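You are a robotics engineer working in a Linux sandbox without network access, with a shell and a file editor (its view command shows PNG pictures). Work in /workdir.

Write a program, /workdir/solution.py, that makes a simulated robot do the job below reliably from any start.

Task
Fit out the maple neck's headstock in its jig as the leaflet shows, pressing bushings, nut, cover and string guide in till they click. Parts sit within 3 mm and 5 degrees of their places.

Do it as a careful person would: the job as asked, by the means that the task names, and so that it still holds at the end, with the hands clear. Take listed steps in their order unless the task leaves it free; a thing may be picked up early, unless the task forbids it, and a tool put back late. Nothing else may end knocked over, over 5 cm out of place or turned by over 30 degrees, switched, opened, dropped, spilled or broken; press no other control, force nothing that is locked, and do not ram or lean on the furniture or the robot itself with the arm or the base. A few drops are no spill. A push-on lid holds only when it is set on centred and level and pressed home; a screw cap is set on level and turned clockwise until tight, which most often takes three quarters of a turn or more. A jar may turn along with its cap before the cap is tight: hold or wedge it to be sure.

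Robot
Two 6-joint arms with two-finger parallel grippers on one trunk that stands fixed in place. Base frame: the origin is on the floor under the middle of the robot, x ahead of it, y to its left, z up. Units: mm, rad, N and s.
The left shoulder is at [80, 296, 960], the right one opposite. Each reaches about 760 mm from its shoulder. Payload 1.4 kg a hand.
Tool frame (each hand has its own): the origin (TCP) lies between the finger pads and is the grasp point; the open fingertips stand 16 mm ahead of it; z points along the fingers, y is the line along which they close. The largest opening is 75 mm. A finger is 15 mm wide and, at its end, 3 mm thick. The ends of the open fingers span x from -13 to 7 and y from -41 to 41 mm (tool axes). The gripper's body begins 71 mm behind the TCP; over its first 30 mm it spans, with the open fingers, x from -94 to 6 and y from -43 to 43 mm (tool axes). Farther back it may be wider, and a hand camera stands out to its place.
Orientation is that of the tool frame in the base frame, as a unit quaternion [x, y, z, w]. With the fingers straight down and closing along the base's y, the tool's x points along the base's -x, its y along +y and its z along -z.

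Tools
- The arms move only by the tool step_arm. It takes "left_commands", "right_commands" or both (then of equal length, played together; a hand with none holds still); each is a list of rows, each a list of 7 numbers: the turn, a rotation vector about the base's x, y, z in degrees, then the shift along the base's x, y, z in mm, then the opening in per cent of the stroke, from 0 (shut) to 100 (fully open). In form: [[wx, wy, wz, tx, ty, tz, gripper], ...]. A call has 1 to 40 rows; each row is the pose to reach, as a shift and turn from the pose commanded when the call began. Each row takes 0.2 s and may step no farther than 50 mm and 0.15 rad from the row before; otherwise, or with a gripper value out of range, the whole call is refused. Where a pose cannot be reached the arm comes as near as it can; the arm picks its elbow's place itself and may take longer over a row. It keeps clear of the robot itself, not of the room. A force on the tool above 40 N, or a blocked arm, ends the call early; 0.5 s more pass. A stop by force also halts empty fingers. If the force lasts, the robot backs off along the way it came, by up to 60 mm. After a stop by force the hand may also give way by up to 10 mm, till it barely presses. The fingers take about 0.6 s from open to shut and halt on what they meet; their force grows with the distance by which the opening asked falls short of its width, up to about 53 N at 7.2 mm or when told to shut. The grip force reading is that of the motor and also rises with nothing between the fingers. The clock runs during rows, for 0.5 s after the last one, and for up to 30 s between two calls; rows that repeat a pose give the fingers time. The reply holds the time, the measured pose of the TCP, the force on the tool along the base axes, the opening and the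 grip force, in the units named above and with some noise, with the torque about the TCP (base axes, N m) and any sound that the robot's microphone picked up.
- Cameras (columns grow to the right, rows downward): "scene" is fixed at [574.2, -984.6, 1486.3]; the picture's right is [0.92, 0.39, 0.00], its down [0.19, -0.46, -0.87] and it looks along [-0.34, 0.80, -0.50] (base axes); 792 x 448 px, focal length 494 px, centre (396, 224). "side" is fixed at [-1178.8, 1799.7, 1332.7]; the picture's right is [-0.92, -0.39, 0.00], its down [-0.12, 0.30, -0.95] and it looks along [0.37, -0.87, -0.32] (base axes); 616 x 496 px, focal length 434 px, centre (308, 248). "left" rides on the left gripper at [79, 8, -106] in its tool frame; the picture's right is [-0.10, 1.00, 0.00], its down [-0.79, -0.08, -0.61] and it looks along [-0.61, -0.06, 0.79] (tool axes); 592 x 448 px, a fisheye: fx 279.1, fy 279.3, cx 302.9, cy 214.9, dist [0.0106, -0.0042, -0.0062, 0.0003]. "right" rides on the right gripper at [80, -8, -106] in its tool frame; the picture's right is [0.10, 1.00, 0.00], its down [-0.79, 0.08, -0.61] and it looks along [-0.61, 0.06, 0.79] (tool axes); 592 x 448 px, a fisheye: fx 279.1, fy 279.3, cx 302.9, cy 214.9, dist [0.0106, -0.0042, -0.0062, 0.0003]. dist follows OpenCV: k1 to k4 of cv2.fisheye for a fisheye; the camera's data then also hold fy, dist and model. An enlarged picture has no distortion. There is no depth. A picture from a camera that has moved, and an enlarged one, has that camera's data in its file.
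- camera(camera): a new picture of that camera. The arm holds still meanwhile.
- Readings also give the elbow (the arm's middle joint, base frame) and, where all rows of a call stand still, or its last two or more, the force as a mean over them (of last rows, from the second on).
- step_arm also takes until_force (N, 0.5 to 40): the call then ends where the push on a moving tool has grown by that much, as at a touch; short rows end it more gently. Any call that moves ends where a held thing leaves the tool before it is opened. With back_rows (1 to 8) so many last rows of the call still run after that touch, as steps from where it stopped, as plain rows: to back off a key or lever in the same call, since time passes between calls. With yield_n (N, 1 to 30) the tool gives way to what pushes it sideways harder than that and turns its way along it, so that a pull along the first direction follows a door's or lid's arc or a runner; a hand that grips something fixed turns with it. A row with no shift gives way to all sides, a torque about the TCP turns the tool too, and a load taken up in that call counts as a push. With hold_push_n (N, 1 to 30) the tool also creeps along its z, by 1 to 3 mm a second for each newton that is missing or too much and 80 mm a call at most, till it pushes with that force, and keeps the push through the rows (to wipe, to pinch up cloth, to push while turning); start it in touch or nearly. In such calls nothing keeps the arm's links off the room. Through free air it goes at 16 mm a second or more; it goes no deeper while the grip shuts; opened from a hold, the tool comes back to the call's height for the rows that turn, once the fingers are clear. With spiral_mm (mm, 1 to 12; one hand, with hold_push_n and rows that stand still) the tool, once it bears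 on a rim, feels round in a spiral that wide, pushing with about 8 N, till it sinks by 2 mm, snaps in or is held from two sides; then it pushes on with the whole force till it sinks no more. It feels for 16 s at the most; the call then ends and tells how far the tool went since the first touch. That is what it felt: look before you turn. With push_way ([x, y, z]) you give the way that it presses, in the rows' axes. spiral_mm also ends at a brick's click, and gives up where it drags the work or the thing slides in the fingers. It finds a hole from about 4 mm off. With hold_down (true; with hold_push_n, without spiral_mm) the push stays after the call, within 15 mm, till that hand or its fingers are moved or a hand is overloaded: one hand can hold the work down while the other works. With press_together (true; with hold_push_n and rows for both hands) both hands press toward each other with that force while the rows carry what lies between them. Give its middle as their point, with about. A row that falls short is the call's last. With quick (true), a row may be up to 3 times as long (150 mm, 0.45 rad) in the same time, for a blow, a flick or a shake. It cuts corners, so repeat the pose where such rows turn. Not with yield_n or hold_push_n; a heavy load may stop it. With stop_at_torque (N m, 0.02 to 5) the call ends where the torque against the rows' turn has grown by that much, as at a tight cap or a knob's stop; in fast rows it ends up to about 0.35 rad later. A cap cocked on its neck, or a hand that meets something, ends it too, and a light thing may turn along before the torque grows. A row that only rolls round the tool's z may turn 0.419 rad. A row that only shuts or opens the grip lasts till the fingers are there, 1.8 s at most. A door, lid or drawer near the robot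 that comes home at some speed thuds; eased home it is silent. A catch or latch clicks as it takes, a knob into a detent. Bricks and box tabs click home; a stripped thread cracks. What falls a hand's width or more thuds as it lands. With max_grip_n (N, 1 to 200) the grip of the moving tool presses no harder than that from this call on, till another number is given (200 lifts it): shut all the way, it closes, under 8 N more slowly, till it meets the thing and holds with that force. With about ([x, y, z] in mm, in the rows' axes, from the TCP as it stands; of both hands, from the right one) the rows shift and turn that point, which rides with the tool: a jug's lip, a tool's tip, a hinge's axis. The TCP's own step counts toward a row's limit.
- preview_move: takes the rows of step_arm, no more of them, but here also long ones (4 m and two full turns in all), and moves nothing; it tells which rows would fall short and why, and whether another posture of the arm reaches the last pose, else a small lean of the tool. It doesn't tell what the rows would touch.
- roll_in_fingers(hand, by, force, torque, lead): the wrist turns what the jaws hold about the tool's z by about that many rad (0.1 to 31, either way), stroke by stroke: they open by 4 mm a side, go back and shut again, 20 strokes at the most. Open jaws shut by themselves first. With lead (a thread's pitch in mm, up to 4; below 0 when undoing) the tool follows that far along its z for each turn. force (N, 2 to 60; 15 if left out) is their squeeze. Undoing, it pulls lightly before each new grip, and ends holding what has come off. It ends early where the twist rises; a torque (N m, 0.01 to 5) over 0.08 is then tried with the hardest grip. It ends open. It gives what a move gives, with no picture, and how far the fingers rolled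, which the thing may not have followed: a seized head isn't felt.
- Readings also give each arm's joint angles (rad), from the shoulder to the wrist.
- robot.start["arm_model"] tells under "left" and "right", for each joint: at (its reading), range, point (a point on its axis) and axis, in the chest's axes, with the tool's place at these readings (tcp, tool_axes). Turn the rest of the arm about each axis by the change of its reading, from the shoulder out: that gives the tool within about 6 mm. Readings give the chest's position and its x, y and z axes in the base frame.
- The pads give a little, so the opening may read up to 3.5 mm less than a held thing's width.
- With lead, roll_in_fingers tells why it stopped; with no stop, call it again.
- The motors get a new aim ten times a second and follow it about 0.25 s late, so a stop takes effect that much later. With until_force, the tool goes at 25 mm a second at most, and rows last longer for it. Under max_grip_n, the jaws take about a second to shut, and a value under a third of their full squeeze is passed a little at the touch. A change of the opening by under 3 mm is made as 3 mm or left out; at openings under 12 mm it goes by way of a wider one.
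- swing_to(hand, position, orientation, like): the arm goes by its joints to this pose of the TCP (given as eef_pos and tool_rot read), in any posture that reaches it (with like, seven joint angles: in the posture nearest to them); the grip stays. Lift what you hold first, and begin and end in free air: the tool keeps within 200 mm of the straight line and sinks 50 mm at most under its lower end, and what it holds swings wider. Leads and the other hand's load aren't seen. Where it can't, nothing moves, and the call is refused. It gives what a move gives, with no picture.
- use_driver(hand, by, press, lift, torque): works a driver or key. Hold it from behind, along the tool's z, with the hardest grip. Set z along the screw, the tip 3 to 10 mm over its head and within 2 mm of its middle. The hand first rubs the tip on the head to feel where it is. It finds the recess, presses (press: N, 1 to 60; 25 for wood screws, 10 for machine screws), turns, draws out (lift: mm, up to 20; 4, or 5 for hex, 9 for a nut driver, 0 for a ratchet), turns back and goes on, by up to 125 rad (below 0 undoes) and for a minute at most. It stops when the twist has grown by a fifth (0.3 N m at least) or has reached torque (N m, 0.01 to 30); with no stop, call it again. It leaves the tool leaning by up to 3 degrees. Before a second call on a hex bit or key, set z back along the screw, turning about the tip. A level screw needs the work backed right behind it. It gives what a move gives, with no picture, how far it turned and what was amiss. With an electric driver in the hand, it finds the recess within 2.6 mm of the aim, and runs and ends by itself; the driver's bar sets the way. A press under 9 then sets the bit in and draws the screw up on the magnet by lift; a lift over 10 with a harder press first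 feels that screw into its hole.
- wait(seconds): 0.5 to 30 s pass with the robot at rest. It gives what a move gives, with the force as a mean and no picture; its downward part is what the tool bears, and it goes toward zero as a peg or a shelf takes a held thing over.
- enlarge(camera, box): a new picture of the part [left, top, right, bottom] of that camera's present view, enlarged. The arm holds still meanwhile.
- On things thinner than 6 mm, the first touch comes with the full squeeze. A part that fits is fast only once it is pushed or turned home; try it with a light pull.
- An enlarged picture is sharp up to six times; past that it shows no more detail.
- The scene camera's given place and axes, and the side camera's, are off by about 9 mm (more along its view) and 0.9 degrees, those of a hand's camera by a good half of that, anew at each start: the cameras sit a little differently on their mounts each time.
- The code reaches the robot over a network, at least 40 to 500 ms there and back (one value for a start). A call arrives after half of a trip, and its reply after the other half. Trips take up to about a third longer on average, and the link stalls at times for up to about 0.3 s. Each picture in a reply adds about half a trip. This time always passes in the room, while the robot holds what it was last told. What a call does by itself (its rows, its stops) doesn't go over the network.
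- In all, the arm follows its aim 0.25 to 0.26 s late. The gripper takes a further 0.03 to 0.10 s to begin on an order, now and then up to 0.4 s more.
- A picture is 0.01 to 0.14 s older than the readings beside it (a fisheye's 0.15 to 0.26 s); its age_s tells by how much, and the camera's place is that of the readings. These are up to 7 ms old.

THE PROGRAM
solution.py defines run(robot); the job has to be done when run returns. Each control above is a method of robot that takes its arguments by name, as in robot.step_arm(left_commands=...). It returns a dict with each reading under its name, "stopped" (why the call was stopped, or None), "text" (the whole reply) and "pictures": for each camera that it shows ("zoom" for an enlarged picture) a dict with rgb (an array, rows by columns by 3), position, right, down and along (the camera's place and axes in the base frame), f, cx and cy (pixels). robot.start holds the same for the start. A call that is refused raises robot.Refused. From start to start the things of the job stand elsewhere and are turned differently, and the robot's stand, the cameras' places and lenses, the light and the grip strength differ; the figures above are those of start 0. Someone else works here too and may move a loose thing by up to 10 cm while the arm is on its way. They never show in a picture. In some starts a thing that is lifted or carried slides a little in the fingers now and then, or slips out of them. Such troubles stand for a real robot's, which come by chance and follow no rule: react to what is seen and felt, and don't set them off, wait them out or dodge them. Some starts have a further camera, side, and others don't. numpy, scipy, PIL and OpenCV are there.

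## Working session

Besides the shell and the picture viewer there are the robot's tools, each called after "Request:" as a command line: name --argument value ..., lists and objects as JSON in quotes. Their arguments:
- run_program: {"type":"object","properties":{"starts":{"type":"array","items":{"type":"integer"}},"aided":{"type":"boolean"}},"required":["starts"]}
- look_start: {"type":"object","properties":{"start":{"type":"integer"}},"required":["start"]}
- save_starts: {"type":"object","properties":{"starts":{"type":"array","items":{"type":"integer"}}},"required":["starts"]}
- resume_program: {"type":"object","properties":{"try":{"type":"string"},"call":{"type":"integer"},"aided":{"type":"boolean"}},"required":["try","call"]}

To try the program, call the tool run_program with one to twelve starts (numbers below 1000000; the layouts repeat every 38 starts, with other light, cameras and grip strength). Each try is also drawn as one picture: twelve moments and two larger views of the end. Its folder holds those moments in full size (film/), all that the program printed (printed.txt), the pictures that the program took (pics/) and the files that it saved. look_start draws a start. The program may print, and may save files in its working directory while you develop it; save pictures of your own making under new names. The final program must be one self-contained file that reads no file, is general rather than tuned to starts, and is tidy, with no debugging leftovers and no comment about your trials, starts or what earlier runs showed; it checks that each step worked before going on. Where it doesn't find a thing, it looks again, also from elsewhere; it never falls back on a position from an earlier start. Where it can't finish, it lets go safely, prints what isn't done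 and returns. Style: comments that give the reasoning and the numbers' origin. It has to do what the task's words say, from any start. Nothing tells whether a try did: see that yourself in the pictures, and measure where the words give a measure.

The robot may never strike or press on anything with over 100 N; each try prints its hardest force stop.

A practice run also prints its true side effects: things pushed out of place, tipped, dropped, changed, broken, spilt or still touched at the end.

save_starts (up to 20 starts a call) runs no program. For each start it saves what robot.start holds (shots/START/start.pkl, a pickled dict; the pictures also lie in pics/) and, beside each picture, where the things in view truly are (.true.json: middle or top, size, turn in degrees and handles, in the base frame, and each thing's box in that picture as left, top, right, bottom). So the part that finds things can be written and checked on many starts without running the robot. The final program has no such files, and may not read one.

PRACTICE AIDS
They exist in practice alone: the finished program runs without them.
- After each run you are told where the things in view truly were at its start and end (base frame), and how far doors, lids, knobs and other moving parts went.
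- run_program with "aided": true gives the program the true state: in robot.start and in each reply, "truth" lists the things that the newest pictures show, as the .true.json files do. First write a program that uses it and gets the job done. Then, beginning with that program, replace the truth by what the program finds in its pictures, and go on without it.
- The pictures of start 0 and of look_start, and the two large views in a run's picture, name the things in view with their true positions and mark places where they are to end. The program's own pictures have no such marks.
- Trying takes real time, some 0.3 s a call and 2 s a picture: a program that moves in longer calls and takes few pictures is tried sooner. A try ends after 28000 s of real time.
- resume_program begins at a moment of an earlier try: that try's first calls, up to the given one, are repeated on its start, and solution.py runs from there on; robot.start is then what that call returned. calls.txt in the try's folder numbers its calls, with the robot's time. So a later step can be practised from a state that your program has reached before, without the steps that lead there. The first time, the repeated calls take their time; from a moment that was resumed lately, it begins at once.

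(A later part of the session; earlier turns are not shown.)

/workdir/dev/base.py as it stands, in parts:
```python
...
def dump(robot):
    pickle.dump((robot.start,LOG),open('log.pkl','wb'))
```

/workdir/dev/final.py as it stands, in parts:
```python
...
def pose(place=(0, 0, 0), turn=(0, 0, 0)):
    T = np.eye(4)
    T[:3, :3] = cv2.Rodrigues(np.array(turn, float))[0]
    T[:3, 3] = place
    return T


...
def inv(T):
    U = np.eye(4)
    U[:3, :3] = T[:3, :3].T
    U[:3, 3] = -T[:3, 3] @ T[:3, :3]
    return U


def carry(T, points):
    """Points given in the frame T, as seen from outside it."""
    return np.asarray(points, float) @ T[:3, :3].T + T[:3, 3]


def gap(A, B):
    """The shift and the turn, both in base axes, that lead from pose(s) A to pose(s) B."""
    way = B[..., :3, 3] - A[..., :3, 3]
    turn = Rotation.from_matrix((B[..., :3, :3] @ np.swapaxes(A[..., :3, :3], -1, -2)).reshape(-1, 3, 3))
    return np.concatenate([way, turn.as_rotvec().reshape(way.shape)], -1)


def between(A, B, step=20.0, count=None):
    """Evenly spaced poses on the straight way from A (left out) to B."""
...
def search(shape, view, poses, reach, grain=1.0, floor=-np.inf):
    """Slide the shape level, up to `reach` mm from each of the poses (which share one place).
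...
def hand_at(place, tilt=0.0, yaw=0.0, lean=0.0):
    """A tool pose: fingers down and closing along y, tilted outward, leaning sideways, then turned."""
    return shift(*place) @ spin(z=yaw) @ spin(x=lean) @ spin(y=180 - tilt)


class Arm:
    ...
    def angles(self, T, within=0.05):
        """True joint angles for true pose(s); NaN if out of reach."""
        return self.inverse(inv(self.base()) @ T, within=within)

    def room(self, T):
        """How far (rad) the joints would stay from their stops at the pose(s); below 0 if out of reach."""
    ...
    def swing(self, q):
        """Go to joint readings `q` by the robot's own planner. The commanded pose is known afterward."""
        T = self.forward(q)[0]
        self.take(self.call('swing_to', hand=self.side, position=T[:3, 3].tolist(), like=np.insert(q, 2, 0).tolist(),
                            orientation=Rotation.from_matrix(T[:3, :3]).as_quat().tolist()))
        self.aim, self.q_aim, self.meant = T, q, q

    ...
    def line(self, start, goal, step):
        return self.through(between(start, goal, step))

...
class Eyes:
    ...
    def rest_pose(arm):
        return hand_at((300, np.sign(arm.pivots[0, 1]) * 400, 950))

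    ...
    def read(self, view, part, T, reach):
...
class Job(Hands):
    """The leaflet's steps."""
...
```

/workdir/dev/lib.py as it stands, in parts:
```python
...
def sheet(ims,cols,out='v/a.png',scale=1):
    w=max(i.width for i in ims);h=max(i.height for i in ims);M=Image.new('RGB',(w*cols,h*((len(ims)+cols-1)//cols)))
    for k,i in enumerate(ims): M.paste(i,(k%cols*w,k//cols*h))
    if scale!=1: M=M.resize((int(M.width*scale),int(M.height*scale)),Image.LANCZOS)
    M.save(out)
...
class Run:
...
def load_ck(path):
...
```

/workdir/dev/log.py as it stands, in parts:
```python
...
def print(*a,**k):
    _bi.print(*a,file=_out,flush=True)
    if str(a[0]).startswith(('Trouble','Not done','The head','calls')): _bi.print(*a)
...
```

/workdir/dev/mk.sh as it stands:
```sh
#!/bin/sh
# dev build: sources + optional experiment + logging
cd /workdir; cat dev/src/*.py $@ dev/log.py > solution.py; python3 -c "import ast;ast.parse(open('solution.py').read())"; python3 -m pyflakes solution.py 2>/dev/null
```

View /workdir/v/a.png

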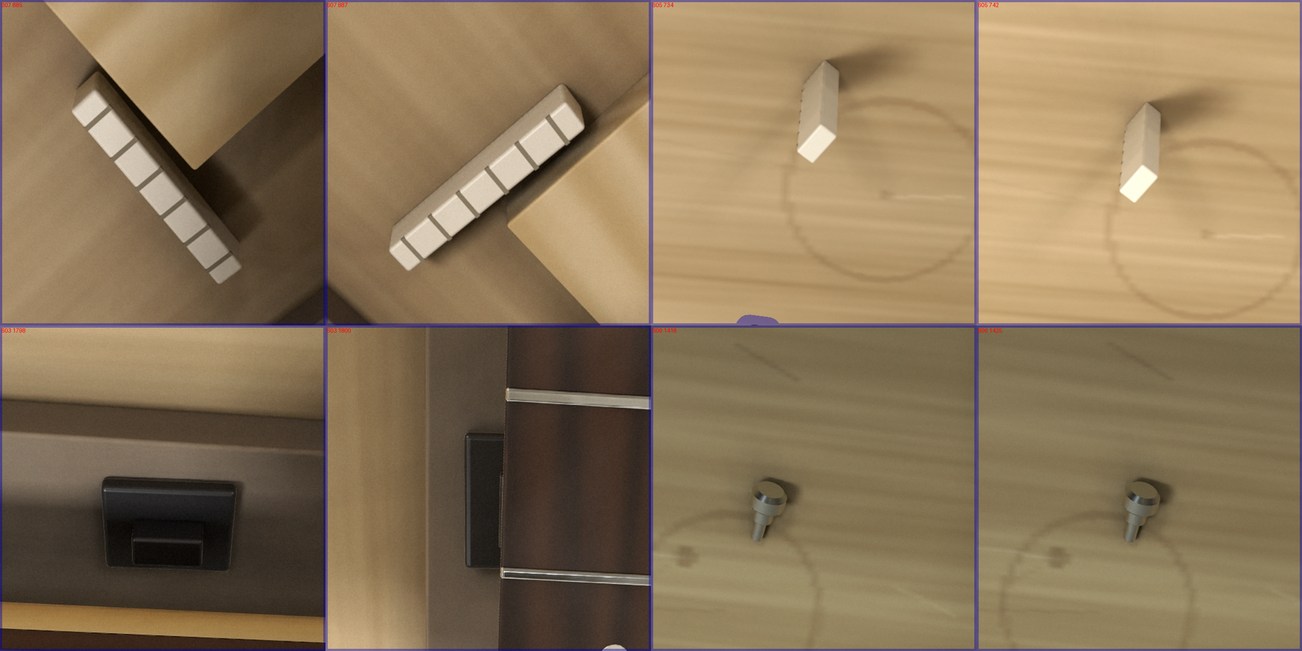

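```bash
cd /workdir && F='^   hint\|^    \|^Traceback\|^<run\|^   held\|^   land\|^   line\|^scan\|^   touch\|^   slide\|^   right\|^   sink\|^   seated\|^   base\|^  File'; echo == 606;  awk '/^DROP string/{f=1} f' runs/067_start606/dev.txt | grep -v "$F" | cut -c1-160 | tail -n +24 | grep -v "inspect.* 0\.[0-4][0-9]" | tail -62; grep -n "def swing" -B2 -A28 dev/src/d_arm.py; grep -n "def travel" -A42 dev/src/d_arm.py
```

```text
== 606
   see string guide [ 289.73   11.22  742.74 -107.25    5.56  134.3 ] 0.65 261
   #1338 right hand out of reach, approached as far as the arm can: row 5 (row 5: the arm would meet the robot's body; short by 10.0 mm and 0.0 rad)
   ASTRAY
MISHAP swing_to was refused: it found no way there; nothing moved
move string guide [ 289.73   11.22  742.74 -107.32    5.72  134.4 ] cost 1.49 right [ 467.86 -293.25  777.06    0.07   -0.03   14.15] True tilt 62 lean 77
   ASTRAY
MISHAP a move was stopped: the hand did not get there
move string guide [ 289.73   11.22  742.74 -107.32    5.72  134.4 ] cost 2.34 right [ 467.86 -293.25  777.06    0.08   -0.    -30.85] True tilt 47 lean 77
   #1343 right hand out of reach, approached as far as the arm can: row 4 (row 4: the arm would meet the robot's body; short by 12.0 mm and 0.087 rad)
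MISHAP swing_to was refused: it found no way there; nothing moved
move string guide [ 289.73   11.22  742.74 -107.32    5.72  134.4 ] cost 1.06 right [ 467.86 -293.25  777.06    0.08   -0.    -30.85] True tilt 62 lean 77
   see string guide [ 289.16   10.98  742.69 -103.13   16.31  130.09] 0.56 191
   see string guide [ 287.49    9.17  744.01 -111.14   10.74  124.96] 0.39 247
MISHAP the string guide is no longer where it was
Trouble with the string guide: the string guide is no longer where it was.
   ASTRAY
   inspect string guide [287.06   9.28 741.89 -99.18   5.81 139.44] [ 286.78    9.21  741.82 -100.08    5.63  139.14] lean 71 0.80 0.84
move string guide [287.06   9.28 741.89 -99.18   5.81 139.44] cost 0.00 right [ 467.86 -293.25  777.06    0.08   -0.02   -0.85] True tilt 31 lean 71
   #1379 right hand out of reach, approached as far as the arm can: row 27 (row 27: the arm would meet the robot's body; short by 20.0 mm and 0.105 rad)
   ASTRAY
MISHAP swing_to was refused: it found no way there; nothing moved
move string guide [287.06   9.28 741.89 -99.18   5.81 139.44] cost 0.32 right [ 467.86 -293.25  777.06    0.08    0.04  -90.85] True tilt 31 lean 71
   ASTRAY
MISHAP swing_to was refused: it found no way there; nothing moved
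move string guide [287.06   9.28 741.89 -99.18   5.81 139.44] cost 0.36 right [ 467.86 -293.25  777.06    0.08    0.03  -75.85] True tilt 36 lean 71
   ASTRAY
MISHAP a move was stopped: the hand did not get there
move string guide [287.06   9.28 741.89 -99.18   5.81 139.44] cost 0.36 right [ 467.86 -293.25  777.06    0.04   -0.08   89.15] True tilt 36 lean 71
   #1386 right hand out of reach, approached as far as the arm can: row 3 (row 3: the arm would meet the robot's body; short by 13.0 mm and 0.07 rad)
MISHAP swing_to was refused: it found no way there; nothing moved
move string guide [287.06   9.28 741.89 -99.18   5.81 139.44] cost 0.67 right [ 467.86 -293.25  777.06    0.08   -0.01  -15.85] True tilt 31 lean 71
   #1388 right hand out of reach, approached as far as the arm can: row 9 (row 9: the arm would meet the robot's body; short by 5.0 mm and 0.0 rad)
   ASTRAY
MISHAP swing_to was refused: it found no way there; nothing moved
move string guide [287.06   9.28 741.89 -99.18   5.81 139.44] cost 0.66 right [ 467.86 -293.25  777.06    0.07   -0.04   29.15] True tilt 36 lean 71
   ASTRAY
MISHAP a move was stopped: the hand did not get there
move string guide [287.06   9.28 741.89 -99.18   5.81 139.44] cost 0.30 right [ 467.86 -293.25  777.06    0.08    0.02  -60.85] True tilt 46 lean 71
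   #1393 right hand out of reach, approached as far as the arm can: row 3 (row 3: the arm would meet the robot's body; short by 19.0 mm and 0.105 rad)
   ASTRAY
MISHAP a move was stopped: the hand did not get there
move string guide [287.06   9.28 741.89 -99.18   5.81 139.44] cost 0.57 right [ 467.86 -293.25  777.06    0.08   -0.01  -15.85] True tilt 41 lean 71
   #1396 right hand out of reach, approached as far as the arm can: row 3 (row 3: the arm would meet the robot's body; short by 18.0 mm and 0.07 rad)
   ASTRAY
MISHAP swing_to was refused: it found no way there; nothing moved
move string guide [287.06   9.28 741.89 -99.18   5.81 139.44] cost 0.48 right [ 467.86 -293.25  777.06    0.08    0.02  -60.85] True tilt 56 lean 71
   ASTRAY
MISHAP a move was stopped: the hand did not get there
move string guide [287.06   9.28 741.89 -99.18   5.81 139.44] cost 0.26 right [ 467.86 -293.25  777.06    0.07   -0.04   29.15] True tilt 36 lean 71
   #1401 right hand out of reach, approached as far as the arm can: row 4 (row 4: the arm would meet the robot's body; short by 11.0 mm and 0.105 rad)
MISHAP swing_to was refused: it found no way there; nothing moved
move string guide [287.06   9.28 741.89 -99.18   5.81 139.44] cost 0.45 right [ 467.86 -293.25  777.06    0.08   -0.02   -0.85] True tilt 41 lean 71
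   see string guide [ 289.     12.25  742.13 -104.48    5.49  137.24] 0.94 86
   #1407 right hand out of reach, approached as far as the arm can: row 8 (row 8: the arm would meet the robot's body; short by 5.0 mm and 0.035 rad)
MISHAP a move was stopped: the hand did not get there
   #1428 right hand out of reach, approached as far as the arm can: row 11 (row 11: the arm would meet the robot's body; short by 5.0 mm and 0.035 rad)
   ASTRAY
   ASTRAY
MISHAP a move was stopped: the hand did not get there
Trouble with the string guide: a move was stopped: the hand did not get there.
Not done: the string guide
calls 1433 pics 463 real 2528 s cpu 752 s
221-        self.width = reply[self.side + '_width']
222-
223:    def swing(self, q):
224-        """Go to joint readings `q` by the robot's own planner. The commanded pose is known afterward."""
225-        T = self.forward(q)[0]
226-        self.take(self.call('swing_to', hand=self.side, position=T[:3, 3].tolist(), like=np.insert(q, 2, 0).tolist(),
227-                            orientation=Rotation.from_matrix(T[:3, :3]).as_quat().tolist()))
228-        self.aim, self.q_aim, self.meant = T, q, q
229-
230-    def aims(self, path, force=(0, 0, 0), point=(0, 0, 0)):
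231-        """The joint aims that make the arm run through true joint angles `path` in spite of its friction.
232-
233-        On top of that it bears its load, and pushes with `force` (N) at `point` (tool frame).
234-        """
235-        path, far = np.array(path), self.joints()
236-        senses = []
237-        for q in path:
238-            back = (q - far) * self.sense < -0.0015
239-            self.sense = np.where(back | (self.sense == 0), np.sign(q - far), self.sense)
240-            far = np.where((q - far) * self.sense > 0, q, far)
241-            senses.append(self.sense)
242-        T, jacobian = self.forward(path)
243-        force = np.broadcast_to(force, (len(path), 3))
244-        self.force, force = force[-1], force + (0, 0, self.load)
245-        wrench = np.c_[force, np.cross(T[:, :3, :3] @ point, force)]
246-        bend = (wrench[:, None] @ jacobian)[:, 0] / 1000 / self.STIFFNESS
247-        readings = self.readings(path, np.array(senses))[0]
248-        self.meant, aims = readings[-1], readings + self.FRICTION * senses - self.DROOP + bend
249-        return list(np.clip(aims, *(self.limits + (0.01, -0.01)).T))
250-
251-    def through(self, poses):
302:    def travel(self, goal, height):
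303-        aims = self.aims(self.way_to(goal, height))
304-        self.run(aims + aims[-1:] * 3)
305-
306-    def land(self, goal, point, within, rise=6.0):
307-        """Come down on a pose till `point` (tool frame) stops about `within` mm (level, upright) of its place.
308-
309-        The joints stick and slip, so small corrections don't work: each landing is off by about
310-        1 mm at random, and the remedy is another landing. The hand rocks by 2 degrees on the
311-        way, so that every joint moves and takes up its play.
312-        """
313-        place, bias = carry(goal, point), np.zeros(3)
314-        rocks = np.array([shift(*place + (0, 0, rise)) @ pose(turn=turn) @ shift(*-place) @ goal
315-                          for turn in itertools.product((-0.03, 0, 0.03), repeat=3)])
316-        travel = np.nan_to_num(self.angles(goal) - self.angles(rocks))
317-        rock = rocks[np.minimum(travel[:, 0], np.abs(travel).min(1)).argmax()]  # the base comes from its usual side
318-        for count in range(1, 15):
319-            above = shift(*bias) @ rock
320-            aims = self.aims(self.line(self.tool(), above, 12) + self.through([above])
321-                             + self.line(above, shift(*bias) @ goal, 4))
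322-            self.run(aims + aims[-1:])
323-            miss = place - carry(self.tool(), point)
324-            print('   land', count, miss, bias) if count == 14 else None  # DEV
325-            if np.all((norm(miss[:2]), abs(miss[2])) < np.multiply(within, 0.9 + 0.1 * count)):
326-                print('   land', count, miss, bias)  # DEV
327-                return
328-            bias = np.clip(bias + miss / min(count + 0.5, 4), -3.5, 3.5)
329-        raise Failure(f'the {self.side} hand is kept from its place')
330-
331-    def push(self, goal, force, point, rows=4):
332-        """Move toward a pose while the force (N) at `point` (tool frame) changes to `force`, and keep it."""
333-        forces = np.linspace(self.force, force, rows + 1)[1:]
334-        aims = self.aims(self.through(between(self.tool(), goal, count=rows)), forces, point)
335-        self.run(aims + aims[-1:])
336-
337-    def ease(self):
338-        """Take the push off, down to what the joints' friction holds. Done fast, that would drag the hand up."""
339-        self.force = np.zeros(3)
340-        rest = np.clip(self.q_aim - self.q, -0.4 * self.FRICTION, 0.4 * self.FRICTION)
341-        self.run(list(np.linspace(self.q_aim, self.q + rest, 11)[1:]))
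342-
343-    def grip(self, opening):
344-        self.opening = opening
```

```bash
cd /workdir && sed -n 60,222p dev/src/d_arm.py; sed -n 251,301p dev/src/d_arm.py; sed -n 343,406p dev/src/d_arm.py; grep -c "robot's body\|robot itself\|other arm" runs/0[56]*/dev.txt | grep -v ":0"
```

```text
# --------------------------------------------------------------------------- the arms

def hand_at(place, tilt=0.0, yaw=0.0, lean=0.0):
    """A tool pose: fingers down and closing along y, tilted outward, leaning sideways, then turned."""
    return shift(*place) @ spin(z=yaw) @ spin(x=lean) @ spin(y=180 - tilt)


class Arm:
    """One arm with its camera. Poses given to it and read from it are true ones, as calibrated."""

    JOINTS = [0, 1, 3, 4, 5, 6]  # the third of the seven listed joints is a dummy
    # Measured by moving each joint to and fro: a joint stops this far (rad) short of its aim,
    FRICTION = np.array([4.3, 20, 9, 9, 8.3, 7.3]) / 1000
    DROOP = np.array([0, 3.2, 3, 0.4, 0, 0]) / 1000  # and its weight carries it this much farther down.
    STIFFNESS = np.array([80, 80, 80, 10, 10, 10])  # N m / rad, from pressing on the bench
    STRAIGHT = 0.24  # at this angle of the elbow the arm is stretched out
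    FLEX = np.array([0, -0.5, 1, -0.5, 0, 0])  # these turns of the joints draw the hand in without turning it

    def __init__(self, robot, side, calibration):
        self.robot, self.side, self.calibration = robot, side, calibration
        start, model = robot.start, robot.start['arm_model'][side]
        chest = shift(*start['chest position'])
        self.home = np.array(model['at'])[self.JOINTS]
        self.limits = np.array(model['range'])[self.JOINTS]
        self.limits[2, 0] = self.STRAIGHT
        self.pivots = carry(chest, model['point'])[self.JOINTS]
        self.axes = unit(np.array(model['axis'])[self.JOINTS])
        self.twists = np.zeros((6, 4, 4))  # each joint's motion as a matrix, for Rodrigues' formula
        self.twists[:, :3, :3] = np.cross(np.eye(3), self.axes[:, None])
        self.twists[:, :3, 3] = np.cross(self.pivots, self.axes)
        self.tool_home = chest @ pose(model['tcp'], Rotation.from_matrix(np.transpose(model['tool_axes'])).as_rotvec())
        self.q = self.q_aim = self.home
        self.aim = None  # the pose last commanded, in the robot's own terms; None while unknown
        self.meant = self.home  # the joint readings that this command is to bring about
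        self.sense = np.zeros(6)  # which way each joint moved last
        self.opening, self.load, self.force = 75.0, 0.0, np.zeros(3)  # mm, N, N
        self.held = None  # the pose, in the tool's frame, of what the hand holds
        self.part, self.pinched = None, 0.0  # that part, and the opening that was read on it
        self.clicked = False
        self.partner = None  # the other arm
        self.take(start)
        self.lens = start['pictures'][side]
        axes = Rotation.from_matrix(np.transpose([self.lens[k] for k in ('right', 'down', 'along')]))
        self.mount = inv(self.forward(self.q)[0]) @ pose(self.lens['position'], axes.as_rotvec())
        # The errors: joint zeros, sag for each 100 mm of lever, play, the base's pose, the camera's.
        mean = np.r_[[0] * 6, 0, 2, -0.5, 4, 4, 0, -2.8, -0.8, -0.3, 0, -1, -1, [0] * 12] / 1000
        calibration.add(side, mean, np.r_[0.03, 0.03, 0.03, 0.06, 0.03, 0.06, [0.002] * 6, [0.001] * 6,
                                          4, 4, 10, 0.02, 0.02, 0.005, 5, 5, 8, [0.015] * 3])

    # ---- the robot's own model

    def forward(self, q):
        """The tool's pose at these joint angles (one set or many), and how it moves with each joint."""
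        angle = (q - self.home)[..., None, None]
        links = np.eye(4) + np.sin(angle) * self.twists + (1 - np.cos(angle)) * (self.twists @ self.twists)
        chain = np.stack(list(itertools.accumulate(np.moveaxis(links, -3, 0), np.matmul)), -3)
        T = chain[..., 5, :, :] @ self.tool_home
        axes = (chain[..., :3, :3] @ self.axes[..., None])[..., 0]
        pivots = (chain[..., :3, :3] @ self.pivots[..., None])[..., 0] + chain[..., :3, 3]
        return T, np.swapaxes(np.concatenate([np.cross(axes, T[..., None, :3, 3] - pivots), axes], -1), -1, -2)

    def inverse(self, T, q=None, within=0.05):
        """Joint angles that come `within` so many mm of the pose(s), starting from `q`; NaN where there are none."""
        if q is None:
            out = T[..., :2, 3] - self.pivots[0, :2]
            bearing = np.arctan2(out[..., 1], out[..., 0])
            roll = wrap(bearing - np.arctan2(-T[..., 0, 1], T[..., 1, 1]))
            side = self.axes[0, 2]  # the left arm's angles count the other way round
            q = np.stack(np.broadcast_arrays(side * bearing, 0.6, 1.4, 0.9, np.pi / 2, side * roll), -1)
        weight = np.repeat([1, 200], 3)
        for _ in range(25):
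            now, jacobian = self.forward(q)
            miss, jacobian = gap(now, T) * weight, jacobian * weight[:, None]
            if np.all(norm(miss) < 0.01):
                break
            across = np.swapaxes(jacobian, -1, -2)
            damping = (1 + 80 * norm(miss))[..., None, None] * np.eye(6)  # steadies it where the pose is out of reach
            q = q + np.linalg.solve(across @ jacobian + damping, across @ miss[..., None])[..., 0]
            q = np.clip(q, *(self.limits + (-0.1, 0.1)).T)  # true angles may lie beyond the read ones
        return np.where(norm(miss)[..., None] < within, q, np.nan)

    # ---- the calibrated model

    def slip(self, q, sense):
        """How far the true joint angles lie from the readings `q`."""
        zero, sag, play = self.calibration.value[self.side][:18].reshape(3, 6)
        T, jacobian = self.forward(q)
        middle = T[..., :3, :3] @ (-44, 0, -100)  # of the hand, whose weight bends the arm
        lever = jacobian[..., 4, :] * middle[..., :1] - jacobian[..., 3, :] * middle[..., 1:2] - jacobian[..., 2, :]
        return zero + sag * lever / 100 + play * sense

    def trim(self, q):
        """A measure (rad squared) of how far a nearly stretched arm falls short of its reading.

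        A zero error of the wrist's pitch would shift the fingertips outward by 250 mm a rad. Sightings
        show nine tenths of that taken back, by turns of the joints that are right to the first order
        only. So, with links of 258 mm, an elbow that reads as bent by b reaches as if it were bent by
        hypot(b, trim / b), where trim = 2 * shift / 258.
        """
        return 1.7 * self.calibration.value[self.side][3] * np.cos(q[..., :1])

    def base(self):
        shoulder = shift(*self.pivots[0])
        return shoulder @ nudge(self.calibration.value[self.side][18:24]) @ inv(shoulder)

    def camera_mount(self):
        return self.mount @ nudge(self.calibration.value[self.side][24:])

    def state(self):
        """The joint readings, and toward which side the motors pull."""
        # No weight loads the base joint, so it stays on the side of its play that it last moved to.
        return self.q, np.r_[self.sense[0], np.tanh((self.q_aim - self.q) / 0.003)[1:]]

    def joints(self, state=None):
        q, sense = state or self.state()
        bend = max(q[2] - self.STRAIGHT, 0.1)
        return q + self.slip(q, sense) + self.FLEX * (np.hypot(bend, self.trim(q) / bend) - bend)

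    def readings(self, q, sense):
        """The inverse of `joints`; and how far the elbow stays from where stretching gains no more reach."""
        q = q - self.slip(q, sense)
        bend, trim = q[..., 2:3] - self.STRAIGHT, np.abs(self.trim(q))
        read = np.sqrt((bend ** 2 + np.sqrt(np.maximum(bend ** 4 - 4 * trim ** 2, 0))) / 2)
        return q + self.FLEX * (np.maximum(read, np.sqrt(trim)) - bend), (read - np.sqrt(trim))[..., 0]

    def tool(self, state=None):
        return self.base() @ self.forward(self.joints(state))[0]

    def camera(self, state=None):
        return self.tool(state) @ self.camera_mount()

    def angles(self, T, within=0.05):
        """True joint angles for true pose(s); NaN if out of reach."""
        return self.inverse(inv(self.base()) @ T, within=within)

    def room(self, T):
        """How far (rad) the joints would stay from their stops at the pose(s); below 0 if out of reach."""
        q, spare = self.readings(np.nan_to_num(self.angles(T), nan=9.0), 0)
        # More things count as stops. With the elbow under 0.5 rad the hand can't be placed to a mm.
        # With the wrist within 175 mm of the arm's base, the camera may meet that base; short of x = 145, the trunk.
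        wrist = norm((T @ (0, 0, -115, 1))[..., :2] - self.pivots[0, :2])
        return np.min([*np.moveaxis(np.minimum(q - self.limits[:, 0], self.limits[:, 1] - q), -1, 0),
                       spare, q[..., 2] - 0.5, (wrist - 175) / 100, ((T @ self.mount)[..., 0, 3] - 145) / 100], 0)

    # ---- moving

    def call(self, control, **arguments):
        try:
            reply = getattr(self.robot, control)(**arguments)
        except self.robot.Refused as refusal:
            raise Failure(f'{control} was refused: {refusal}') from None
        self.clicked |= any(sound in str(reply.get('heard')) for sound in ('snap', 'click'))
        return reply

    def take(self, reply):
        read = pose(reply[self.side + '_eef_pos'], Rotation.from_quat(reply[self.side + '_tool_rot']).as_rotvec())
        coarse = np.array(reply[self.side + '_joint angles'])[self.JOINTS]
        fine = self.inverse(read, coarse)  # the pose is read finer than the angles are
        self.q = coarse if np.isnan(fine[0]) else fine
        self.width = reply[self.side + '_width']

    def through(self, poses):
        """True joint angles for a list of poses, or for the nearest ones where these are just out of reach."""
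        path = self.angles(np.array(poses), within=15)
        # With the elbow under 0.4 rad the readings are centimetres off. An arm that has got there may still withdraw.
        if np.isnan(path).any() or path[-1, 2] < min(0.4, self.joints()[2] - 0.06):
            raise Failure(f'the {self.side} arm cannot reach {poses[-1][:3, 3].round()}')
        return list(path)

    def line(self, start, goal, step):
        return self.through(between(start, goal, step))

    def risen(self, rise):
        """The tool's pose so many mm higher up. Near full stretch it is tipped outward, which draws the wrist in."""
        T = raised(self.tool(), rise)
        axis = np.cross(DOWN, unit((T[:3, 3] - self.pivots[0]) * (1, 1, 0)))
        poses = np.array([pose(T[:3, 3], angle * axis) @ shift(*-T[:3, 3]) @ T for angle in np.arange(0, 0.2, 0.03)])
        return poses[np.argmax(self.angles(poses)[:, 2] > 0.45)]

    def way_to(self, goal, height):
        """True joint angles that rise to `height`, cross over and come down to the goal."""
        here = self.tool()
        above = [self.risen(max(0, height - here[2, 3])), raised(goal, max(0, height - goal[2, 3]))]
        up, down = self.line(here, above[0], 15), self.line(above[1], goal, 15)
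        over = self.through(above[1:])[0]
        across = np.linspace(up[-1], over - (0.015, 0, 0, 0, 0, 0), 60)  # the base always comes from one side
        way = gap(*(self.forward(q)[0] for q in (across[:-1], across[1:])))
        count = int(max(norm(way[:, :3]).sum() / 35, norm(way[:, 3:]).sum() / 0.12)) + 2
        across = np.linspace(across[0], across[-1], count)
        T, jacobian = self.forward(across)
        # Joints that move evenly let the hand sink midway. The shoulder makes up for it.
        across[:, 1] += (np.linspace(T[0, 2, 3], T[-1, 2, 3], count) - T[:, 2, 3]) / jacobian[:, 2, 1]
        return [*up, *across, across[-1], over, *down]  # the corners come twice, as the arm would cut them

    def rows(self, aims):
        """Rows for step_arm that command these joint aims, and the poses they stand for."""
        poses = self.forward(np.array(aims))[0]
        way = gap(self.aim, poses)
        opening = np.full(len(way), np.clip(self.opening / 0.75, 0, 100))
        return np.c_[np.degrees(way[:, 3:]), way[:, :3], opening].tolist(), poses

    def astray(self):
        """Whether the hand is far from where it should be. Under a heavy push the robot may drop a command."""
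        return norm((self.forward(self.meant)[0] - self.forward(self.q)[0])[:3, 3]) > 60

    def run(self, aims):
        run_arms({self: aims})

    def move(self, goal, step=20.0):
        aims = self.aims(self.line(self.tool(), goal, step))
        self.run(aims + aims[-1:] * 3)

    def grip(self, opening):
        self.opening = opening
        self.run([self.q_aim])

    # ---- looking

    def look(self, points=None):
        """A picture: the camera's whole view, or the part that holds `points`, enlarged."""
        T = self.camera()
        if points is None:
            picture = self.call('camera', camera=self.side)['pictures'][self.side]
        else:
            pixels = to_pixels(self.lens, carry(inv(T), points))
            size = self.lens['rgb'].shape[1::-1]
            half = np.clip(np.ptp(pixels, axis=0).max() / 2, 40, 170)
            middle = np.clip((pixels.min(0) + pixels.max(0)) / 2, half, np.array(size) - half)
            box = np.r_[middle - half, middle + half].tolist()
            picture = self.call('enlarge', camera=self.side, box=box)['pictures']['zoom']
        view = View(picture, T)
        view.arm, view.state, view.tool, view.width = self, self.state(), self.tool(), self.width
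        return view

    def mount_miss(self, seen):
        return six_of(self.camera_mount() @ seen)

    def sight_fingers(self):
        """Learn where the camera sits from the fingertips, which must stand against a light ground."""
        shape = fingers(round(self.width, 1))
        view = self.look(carry(self.tool(), [(0, side * (self.width / 2 + 12), 0) for side in (-1, 1)]))
        view.T = self.camera_mount()
        fit = Fit(shape, [view], np.eye(4), (3, 3, 3, 0.02, 0.02, 0.02), 3.0)
        if fit.support > 0.6:
            covariance = np.linalg.inv(fit.info + np.eye(6) * 1e-3) + np.diag([0.1] * 3 + [0.005] * 3) ** 2
            self.calibration.observe([self.side], functools.partial(self.mount_miss, inv(view.T) @ fit.T), covariance)
        return fit


def run_arms(plans):
    """Command each arm's joint aims (lists of one length), one to a row."""
    plans = {arm: np.array([arm.q_aim, *aims]) for arm, aims in plans.items()}
    ways = np.array([gap(*(arm.forward(q)[0] for q in (aims[:-1], aims[1:]))) for arm, aims in plans.items()])
    turns = np.array([np.abs(np.diff(aims, axis=0)).max(1) for aims in plans.values()])
    # A row may step 50 mm and 0.15 rad.
    counts = np.max([norm(ways[..., :3]) / 45, norm(ways[..., 3:]) / 0.135, turns / 0.25], (0, 1)).astype(int) + 1
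    plans = {arm: np.vstack([np.linspace(a, b, count + 1)[1:] for a, b, count in zip(aims, aims[1:], counts)])
             for arm, aims in plans.items()}
    for first in range(0, counts.sum(), 40):  # a call takes 40 rows
        commands, ends = {}, {}
        for arm, aims in plans.items():
            commands[arm.side + '_commands'], poses = arm.rows(aims[first:first + 40])
            ends[arm] = poses[-1], aims[first:first + 40][-1]
        reply = arm.call('step_arm', **commands)
        for arm in plans:
            arm.take(reply)
            arm.aim, arm.q_aim = ends[arm]
        astray = first + 40 >= counts.sum() and any(arm.astray() for arm in plans)
        print('   ASTRAY') if astray else None  # DEV
        if reply['stopped'] or 'out of reach' in reply['text'] or astray:
            for arm in arm, arm.partner:  # a stop changes the commanded poses of both
                arm.take(reply)
                arm.swing(arm.aims([arm.joints()])[0])
            raise Stopped(f"a move was stopped: {reply['stopped'] or 'the hand did not get there'}")


runs/050_start47/dev.txt:3
runs/067_start602/dev.txt:2
runs/067_start604/dev.txt:1
runs/067_start606/dev.txt:26
```

```bash
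cd /workdir && cat > dev/t2.py <<'E'
exec(open('/workdir/dev/q.py').read())
import re
for d in ('050_start47','067_start602','067_start604','067_start606'):
    r=Run('/workdir/runs/'+d)
    for n,(name,kw,rep) in enumerate(r.log['calls'],1):
        if "robot's body" in rep.get('text',''):
            side='left' if 'left_commands' in kw else 'right'
            T=pose(rep[side+'_eef_pos'],Rotation.from_quat(rep[side+'_tool_rot']).as_rotvec())
            P=carry(T,[(0,0,0),(80,0,-106),(0,0,-115),(-44,0,-180),(-44,0,-250),(-130,0,-180)])
            print(d[4:],n,side,*[p.round().astype(int).tolist() for p in P],np.array(rep[side+'_joint angles']),re.search(r'row \d+',rep['text']).group(),len(kw[side+'_commands']))
job=load_ck('/workdir/runs/064_start34/ck_1.pkl');a=job.right
print(carry(inv(a.tool_home),a.pivots),a.limits)
E
python3 dev/t2.py | cut -c1-220; cat > dev/t3.py <<'E'
from PIL import Image
a=Image.open('/workdir/runs/067_start606/pics/000_scene.png');a.resize((a.width*3//2,a.height*3//2)).save('/workdir/v/a.png')
E
python3 dev/t3.py
```

```text
start47 426 left [204, 87, 848] [138, 149, 945] [196, 95, 962] [223, 70, 1031] [219, 74, 1101] [286, 11, 1039] [0.95 0.15 0.   2.2  0.69 1.59 0.2 ] row 10 16
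start47 429 left [203, 88, 845] [138, 149, 943] [195, 95, 959] [223, 69, 1028] [218, 74, 1098] [285, 11, 1036] [0.95 0.16 0.   2.2  0.69 1.59 0.2 ] row 3 9
start47 446 left [195, 156, 856] [127, 202, 961] [193, 157, 971] [228, 132, 1037] [226, 132, 1107] [299, 83, 1039] [ 0.79 -0.01  0.    2.34  0.79  1.58  0.18] row 17 23
start602 650 right [322, 74, 840] [190, 72, 854] [238, 75, 918] [221, 78, 995] [170, 79, 1043] [279, 81, 1057] [1.15 0.59 0.   1.74 0.41 2.31 0.96] row 15 21
start602 718 left [307, -75, 845] [176, -69, 868] [228, -75, 929] [216, -78, 1007] [168, -78, 1058] [278, -84, 1065] [1.16 0.57 0.   1.72 0.49 2.25 0.96] row 27 34
start604 1018 right [306, -17, 844] [175, -25, 864] [224, -2, 923] [208, 18, 998] [158, 26, 1046] [268, 41, 1055] [1.11 0.41 0.   2.01 0.44 2.34 0.77] row 28 40Traceback (most recent call last):
  File "/workdir/dev/t2.py", line 10, in <module>
    print(d[4:],n,side,*[p.round().astype(int).tolist() for p in P],np.array(rep[side+'_joint angles']),re.search(r'row \d+',rep['text']).group(),len(kw[side+'_commands']))
                                                                                                        ^^^^^^^^^^^^^^^^^^^^^^^^^^^^^^^^^^^^^^^
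AttributeError: 'NoneType' object has no attribute 'group'
```

View /workdir/v/a.png

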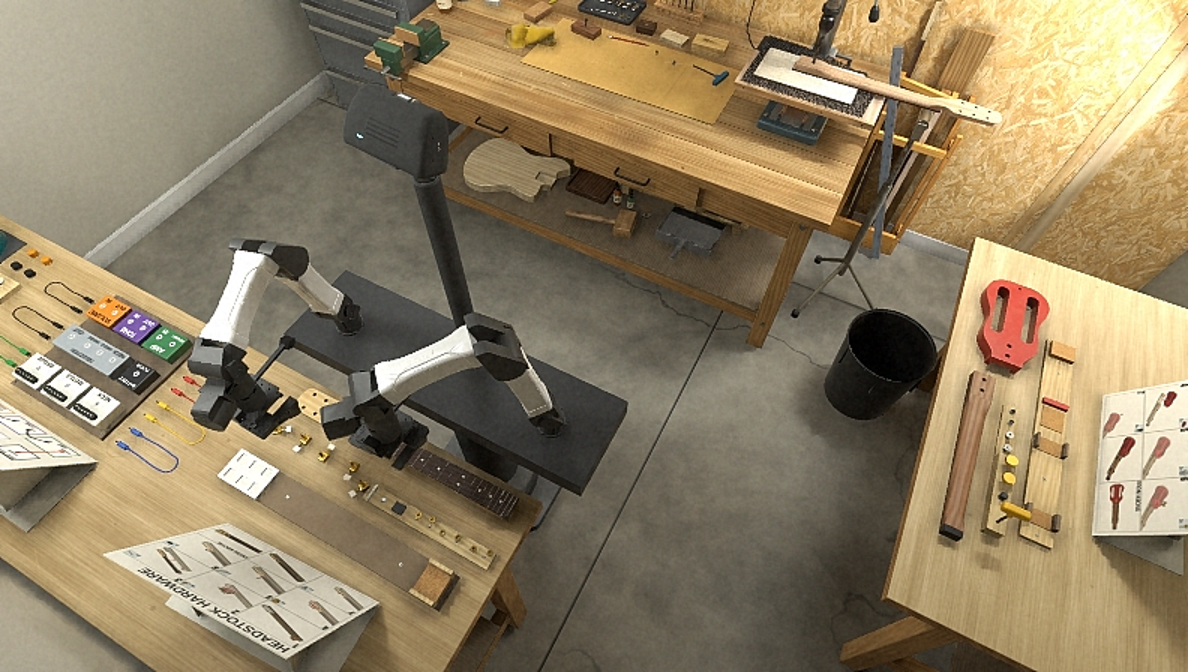

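```bash
cd /workdir && cat > dev/t2.py <<'E'
exec(open('/workdir/dev/q.py').read())
bad=[];good=[]
for d in sorted(glob.glob('/workdir/runs/06[1267]_*')+glob.glob('/workdir/runs/05[02]_*')):
    if not os.path.exists(d+'/log.pkl'): continue
    log=pickle.load(open(d+'/log.pkl','rb'))
    for n,(name,kw,rep) in enumerate(log['calls'],1):
        if name!='step_arm' or 'text' not in rep: continue
        for side in ('left','right'):
            if side+'_commands' not in kw: continue
            T=pose(rep[side+'_eef_pos'],Rotation.from_quat(rep[side+'_tool_rot']).as_rotvec())
            c=carry(T,(80,0,-106))
            if "robot's body" in rep['text']: bad.append([*c,*T[:3,3]])
            elif c[0]<215: good.append([*c,*T[:3,3]])
bad,good=np.array(bad),np.array(good)
im=Image.new('RGB',(700,700),'white');d=ImageDraw.Draw(im)
f=lambda x,z:((x-100)*5,(1080-z)*2.5)
for x in range(100,240,10): d.line([f(x,800),f(x,1080)],fill='lightgray');d.text(f(x,1080),str(x),fill='black')
for z in range(800,1080,20): d.line([f(100,z),f(240,z)],fill='lightgray');d.text(f(100,z),str(z),fill='black')
for P,c in ((good,'green'),(bad,'red')):
    for p in P: u=f(p[0],p[2]);d.ellipse([u[0]-2,u[1]-2,u[0]+2,u[1]+2],fill=c)
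im.save('v/a.png');print(np.unique(bad.round(-1),axis=0)[::2])
E
python3 dev/t2.py
```

```text
[[130. 200. 960. 200. 160. 860.]
 [140. 150. 950. 200.  90. 850.]
 [170. -30. 860. 310. -20. 840.]
 [190.  70. 850. 320.  70. 840.]
 [290. -10. 980. 290. -10. 840.]
 [300. -10. 960. 290.  -0. 830.]
 [310. -10. 970. 290. -10. 840.]
 [310.  10. 960. 270.  20. 830.]
 [320. -10. 950. 280.   0. 830.]
 [320.  -0. 960. 280.   0. 830.]
 [320.  10. 950. 260.  30. 830.]
 [320.  10. 960. 270.  30. 840.]
 [330.  -0. 950. 280.  10. 830.]
 [330.  20. 950. 270.  30. 830.]]
```

View /workdir/v/a.png

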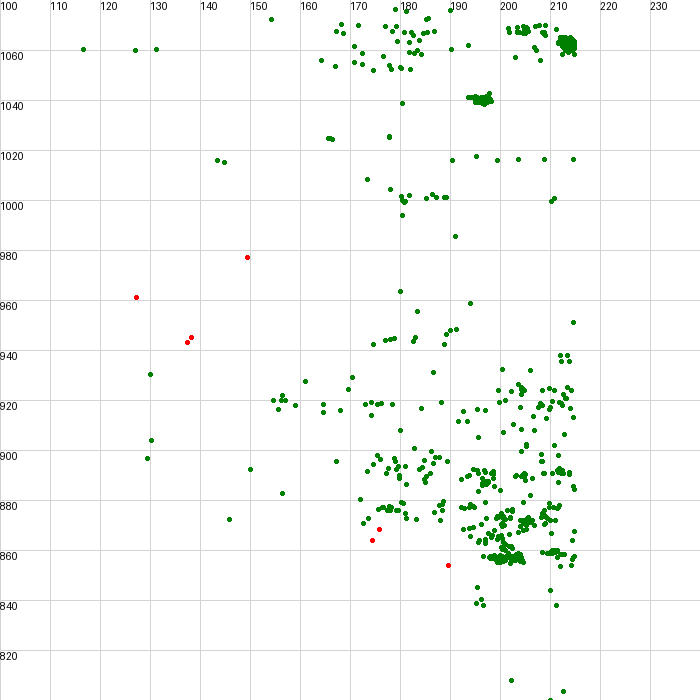

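```bash
cd /workdir && cat > dev/xprobe.py <<'E'

def run(robot):
    job=Job(robot);arm=job.right;rng=np.random.default_rng(0);out=[]
    arm.swing(arm.angles(job.rest_pose(arm)))
    for yaw0 in (-100,-30,40,110,180):
        T0=hand_at((370,-60,880),0,yaw0)
        if arm.room(T0)<0.05: print('skip',yaw0);continue
        arm.swing(arm.angles(T0))
        P=np.array([hand_at((rng.uniform(200,360),rng.uniform(-220,130),rng.choice([755,790,830,860])),rng.uniform(-50,55),yaw0+rng.uniform(-40,40),rng.uniform(-15,15)) for _ in range(700)])
        P=P[arm.room(P)>0.02][:130]
        for T in P:
            way=gap(arm.aim,np.array(between(arm.aim,T,count=3)))
            r=robot.preview_move(right_commands=np.c_[np.degrees(way[:,3:]),way[:,:3],np.full(3,30)].tolist())
            out.append((T,r['text']))
    _pk.dump(out,open('probe.pkl','wb'))
E
sh dev/mk.sh dev/xprobe.py
```

```text
(no output)
```

Request:
run_program --starts '[606]' --aided true

```text
start 606: the program crashed; ended at 17 s after 133 calls; force stops 0; side effects: none; picture: runs/068_start606/film.png
truly, at the start (base frame, mm): fretted maple neck middle [254.0, -20.0, 753.0], turned -90.0 degrees; gold machine head middle [354.0, -96.0, 760.0], turned -84.0 degrees; gold machine head middle [381.0, -50.0, 760.0], turned -112.0 degrees; gold machine head middle [344.0, -180.0, 760.0], turned 91.0 degrees; gold machine head middle [354.0, -251.0, 760.0], turned -92.0 degrees; gold machine head middle [349.0, -320.0, 760.0], turned 33.0 degrees; gold machine head middle [318.0, -439.0, 760.0], turned -33.0 degrees; gold bushing middle [362.0, 309.0, 757.0], turned -94.0 degrees; gold bushing middle [371.0, 271.0, 757.0], turned -93.0 degrees; gold bushing middle [367.0, 227.0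, 757.0], turned -75.0 degrees; gold bushing middle [375.0, 189.0, 757.0], turned -90.0 degrees; gold bushing middle [361.0, 152.0, 757.0], turned -90.0 degrees; gold bushing middle [367.0, 117.0, 757.0], turned -85.0 degrees; truss rod cover middle [375.0, 65.0, 753.0], turned -90.0 degrees; silver string guide middle [375.0, 23.0, 753.0], turned -90.0 degrees; white string nut middle [375.0, -13.0, 757.0], turned -90.0 degrees
truly, at the end (base frame, mm): fretted maple neck middle [254.0, -20.0, 753.0], turned -90.0 degrees; gold machine head middle [354.0, -96.0, 760.0], turned -84.0 degrees; gold machine head middle [381.0, -50.0, 760.0], turned -112.0 degrees; gold machine head middle [344.0, -180.0, 760.0], turned 91.0 degrees; gold machine head middle [354.0, -251.0, 760.0], turned -92.0 degrees; gold machine head middle [349.0, -320.0, 760.0], turned 33.0 degrees; gold machine head middle [318.0, -439.0, 760.0], turned -33.0 degrees; gold bushing middle [362.0, 309.0, 757.0], turned -94.0 degrees; gold bushing middle [371.0, 271.0, 757.0], turned -93.0 degrees; gold bushing middle [367.0, 227.0, 757.0], turned -75.0 degrees; gold bushing middle [375.0, 189.0, 757.0], turned -90.0 degrees; gold bushing middle [361.0, 152.0, 757.0], turned -90.0 degrees; gold bushing middle [367.0, 117.0, 757.0], turned -85.0 degrees; truss rod cover middle [375.0, 65.0, 753.0], turned -90.0 degrees; silver string guide middle [375.0, 23.0, 753.0], turned -90.0 degrees; white string nut middle [375.0, -13.0, 757.0], turned -90.0 degrees
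calls 133 pics 0 real 12 s cpu 1 s
Traceback (most recent call last):
  File "solution.py", line 2468, in run
    try: _run(rec)
         ~~~~^^^^^
  File "solution.py", line 2399, in run
    arm.swing(arm.angles(T0))
    ~~~~~~~~~^^^^^^^^^^^^^^^^
  File "solution.py", line 734, in swing
    self.take(self.call('swing_to', hand=self.side, position=T[:3, 3].tolist(), like=np.insert(q, 2, 0).tolist(),
              ~~~~~~~~~^^^^^^^^^^^^^^^^^^^^^^^^^^^^^^^^^^^^^^^^^^^^^^^^^^^^^^^^^^^^^^^^^^^^^^^^^^^^^^^^^^^^^^^^^^
  File "solution.py", line 720, in call
    raise Failure(f'{control} was refused: {refusal}') from None
<run_path>.Failure: swing_to was refused: it found no way there; nothing moved
```

```bash
cd /workdir && sed -i 's/        arm.swing(arm.angles(T0))/        arm.travel(T0,880)/; s/hand_at((370,-60,880),0,yaw0)/hand_at((410,-90,880),0,yaw0)/' dev/xprobe.py && sh dev/mk.sh dev/xprobe.py
```

```text
(no output)
```

Request:
run_program --starts '[600]' --aided true

```text
start 600: the program ran to its end; ended at 77 s after 394 calls; force stops 0; side effects: none; picture: runs/069_start600/film.png
truly, at the start (base frame, mm): fretted maple neck middle [376.0, 63.0, 753.0], turned -90.0 degrees; gold machine head middle [479.0, -59.0, 760.0], turned -61.0 degrees; gold machine head middle [472.0, 37.0, 760.0], turned 106.0 degrees; gold machine head middle [519.0, -269.0, 760.0], turned 9.0 degrees; gold machine head middle [458.0, -346.0, 760.0], turned -111.0 degrees; gold machine head middle [476.0, -133.0, 760.0], turned -118.0 degrees; gold machine head middle [504.0, -212.0, 760.0], turned -72.0 degrees; gold bushing middle [464.0, 405.0, 757.0], turned -90.0 degrees; gold bushing middle [467.0, 360.0, 757.0], turned -101.0 degrees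; gold bushing middle [482.0, 324.0, 757.0], turned -93.0 degrees; gold bushing middle [467.0, 283.0, 757.0], turned -91.0 degrees; gold bushing middle [483.0, 247.0, 757.0], turned -89.0 degrees; gold bushing middle [479.0, 205.0, 757.0], turned -94.0 degrees; truss rod cover middle [475.0, 165.0, 753.0], turned -90.0 degrees; silver string guide middle [475.0, 123.0, 753.0], turned -90.0 degrees; white string nut middle [475.0, 93.0, 757.0], turned -91.0 degrees
truly, at the end (base frame, mm): fretted maple neck middle [376.0, 63.0, 753.0], turned -90.0 degrees; gold machine head middle [479.0, -59.0, 760.0], turned -61.0 degrees; gold machine head middle [472.0, 37.0, 760.0], turned 106.0 degrees; gold machine head middle [519.0, -269.0, 760.0], turned 9.0 degrees; gold machine head middle [458.0, -346.0, 760.0], turned -111.0 degrees; gold machine head middle [476.0, -133.0, 760.0], turned -118.0 degrees; gold machine head middle [504.0, -212.0, 760.0], turned -72.0 degrees; gold bushing middle [464.0, 405.0, 757.0], turned -90.0 degrees; gold bushing middle [467.0, 360.0, 757.0], turned -101.0 degrees; gold bushing middle [482.0, 324.0, 757.0], turned -93.0 degrees; gold bushing middle [467.0, 283.0, 757.0], turned -91.0 degrees; gold bushing middle [479.0, 205.0, 757.0], turned -94.0 degrees; truss rod cover middle [475.0, 165.0, 753.0], turned -90.0 degrees; white string nut middle [475.0, 93.0, 757.0], turned -91.0 degrees; black lead middle [390.0, -445.0, 743.0]; red lead middle [475.0, -446.0, 743.0]
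calls 394 pics 0 real 38 s cpu 1 s
```

```bash
cd /workdir && cat > dev/t2.py <<'E'
exec(open('/workdir/dev/q.py').read())
import re,collections
out=pickle.load(open(sorted(glob.glob('runs/*/probe.pkl'))[-1],'rb'))
print(len(out),collections.Counter(re.sub(r'[-\d.]+','N',t)[:170] for T,t in out).most_common(7))
E
python3 dev/t2.py
```

```text
390 [('every row is in reach', 284), ('right hand would fall short: row N (row N: the arm would meet the other arm; short by N mm and N rad; no clear posture reaches the last pose from here; it does with the t', 30), ('right hand would fall short: row N, N (row N: the arm would meet the other arm; short by N mm and N rad; no clear posture reaches the last pose from here; it does with th', 28), ("right hand would fall short: row N (row N: the arm would meet the robot's body; short by N mm and N rad; no clear posture reaches the last pose from here; it does with th", 25), ("right hand would fall short: row N (row N: the arm would meet the robot's body; short by N mm and N rad; no clear posture reaches the last pose from here)", 9), ('right hand would fall short: row N, N (row N: the arm would meet the other arm; short by N mm and N rad; no clear posture reaches the last pose from here)', 3), ('right hand would fall short: row N, N (row N: the arm would meet the other arm; short by N mm and N rad; another posture of the arm reaches the last pose)', 3)]
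```

```bash
cd /workdir && cat > dev/t2.py <<'E'
exec(open('/workdir/dev/q.py').read())
out=pickle.load(open(sorted(glob.glob('runs/*/probe.pkl'))[-1],'rb'))
good=np.array([T for T,t in out if t.startswith('every')]);bad=np.array([T for T,t in out if "body" in t])
ims=[]
for name,p in (('cam',(80,0,-106)),('wrist',(-44,0,-180)),('back',(-130,0,-180)),('top',(-44,0,-260))):
  for ax in (2,1):
    im=Image.new('RGB',(350,350),'white');d=ImageDraw.Draw(im)
    f=lambda x,z:((x-50),(1100-z) if ax==2 else 150-z*.7)
    for x in range(50,400,50): d.line([(x-50,0),(x-50,350)],fill='lightgray');d.text((x-50,338),str(x),fill='black')
    for z in (range(800,1100,50) if ax==2 else range(-250,250,50)): d.line([f(50,z),f(400,z)],fill='lightgray');d.text(f(50,z),str(z),fill='black')
    for P,c in ((good,'green'),(bad,'red')):
        for q in (P@np.r_[p,1]): u=f(q[0],q[ax]);d.ellipse([u[0]-2,u[1]-2,u[0]+2,u[1]+2],fill=c)
    d.text((150,2),name+' xyz'[ax+1],fill='blue');ims.append(im)
sheet(ims[::2]+ims[1::2],4)
E
python3 dev/t2.py
```

```text
(no output)
```

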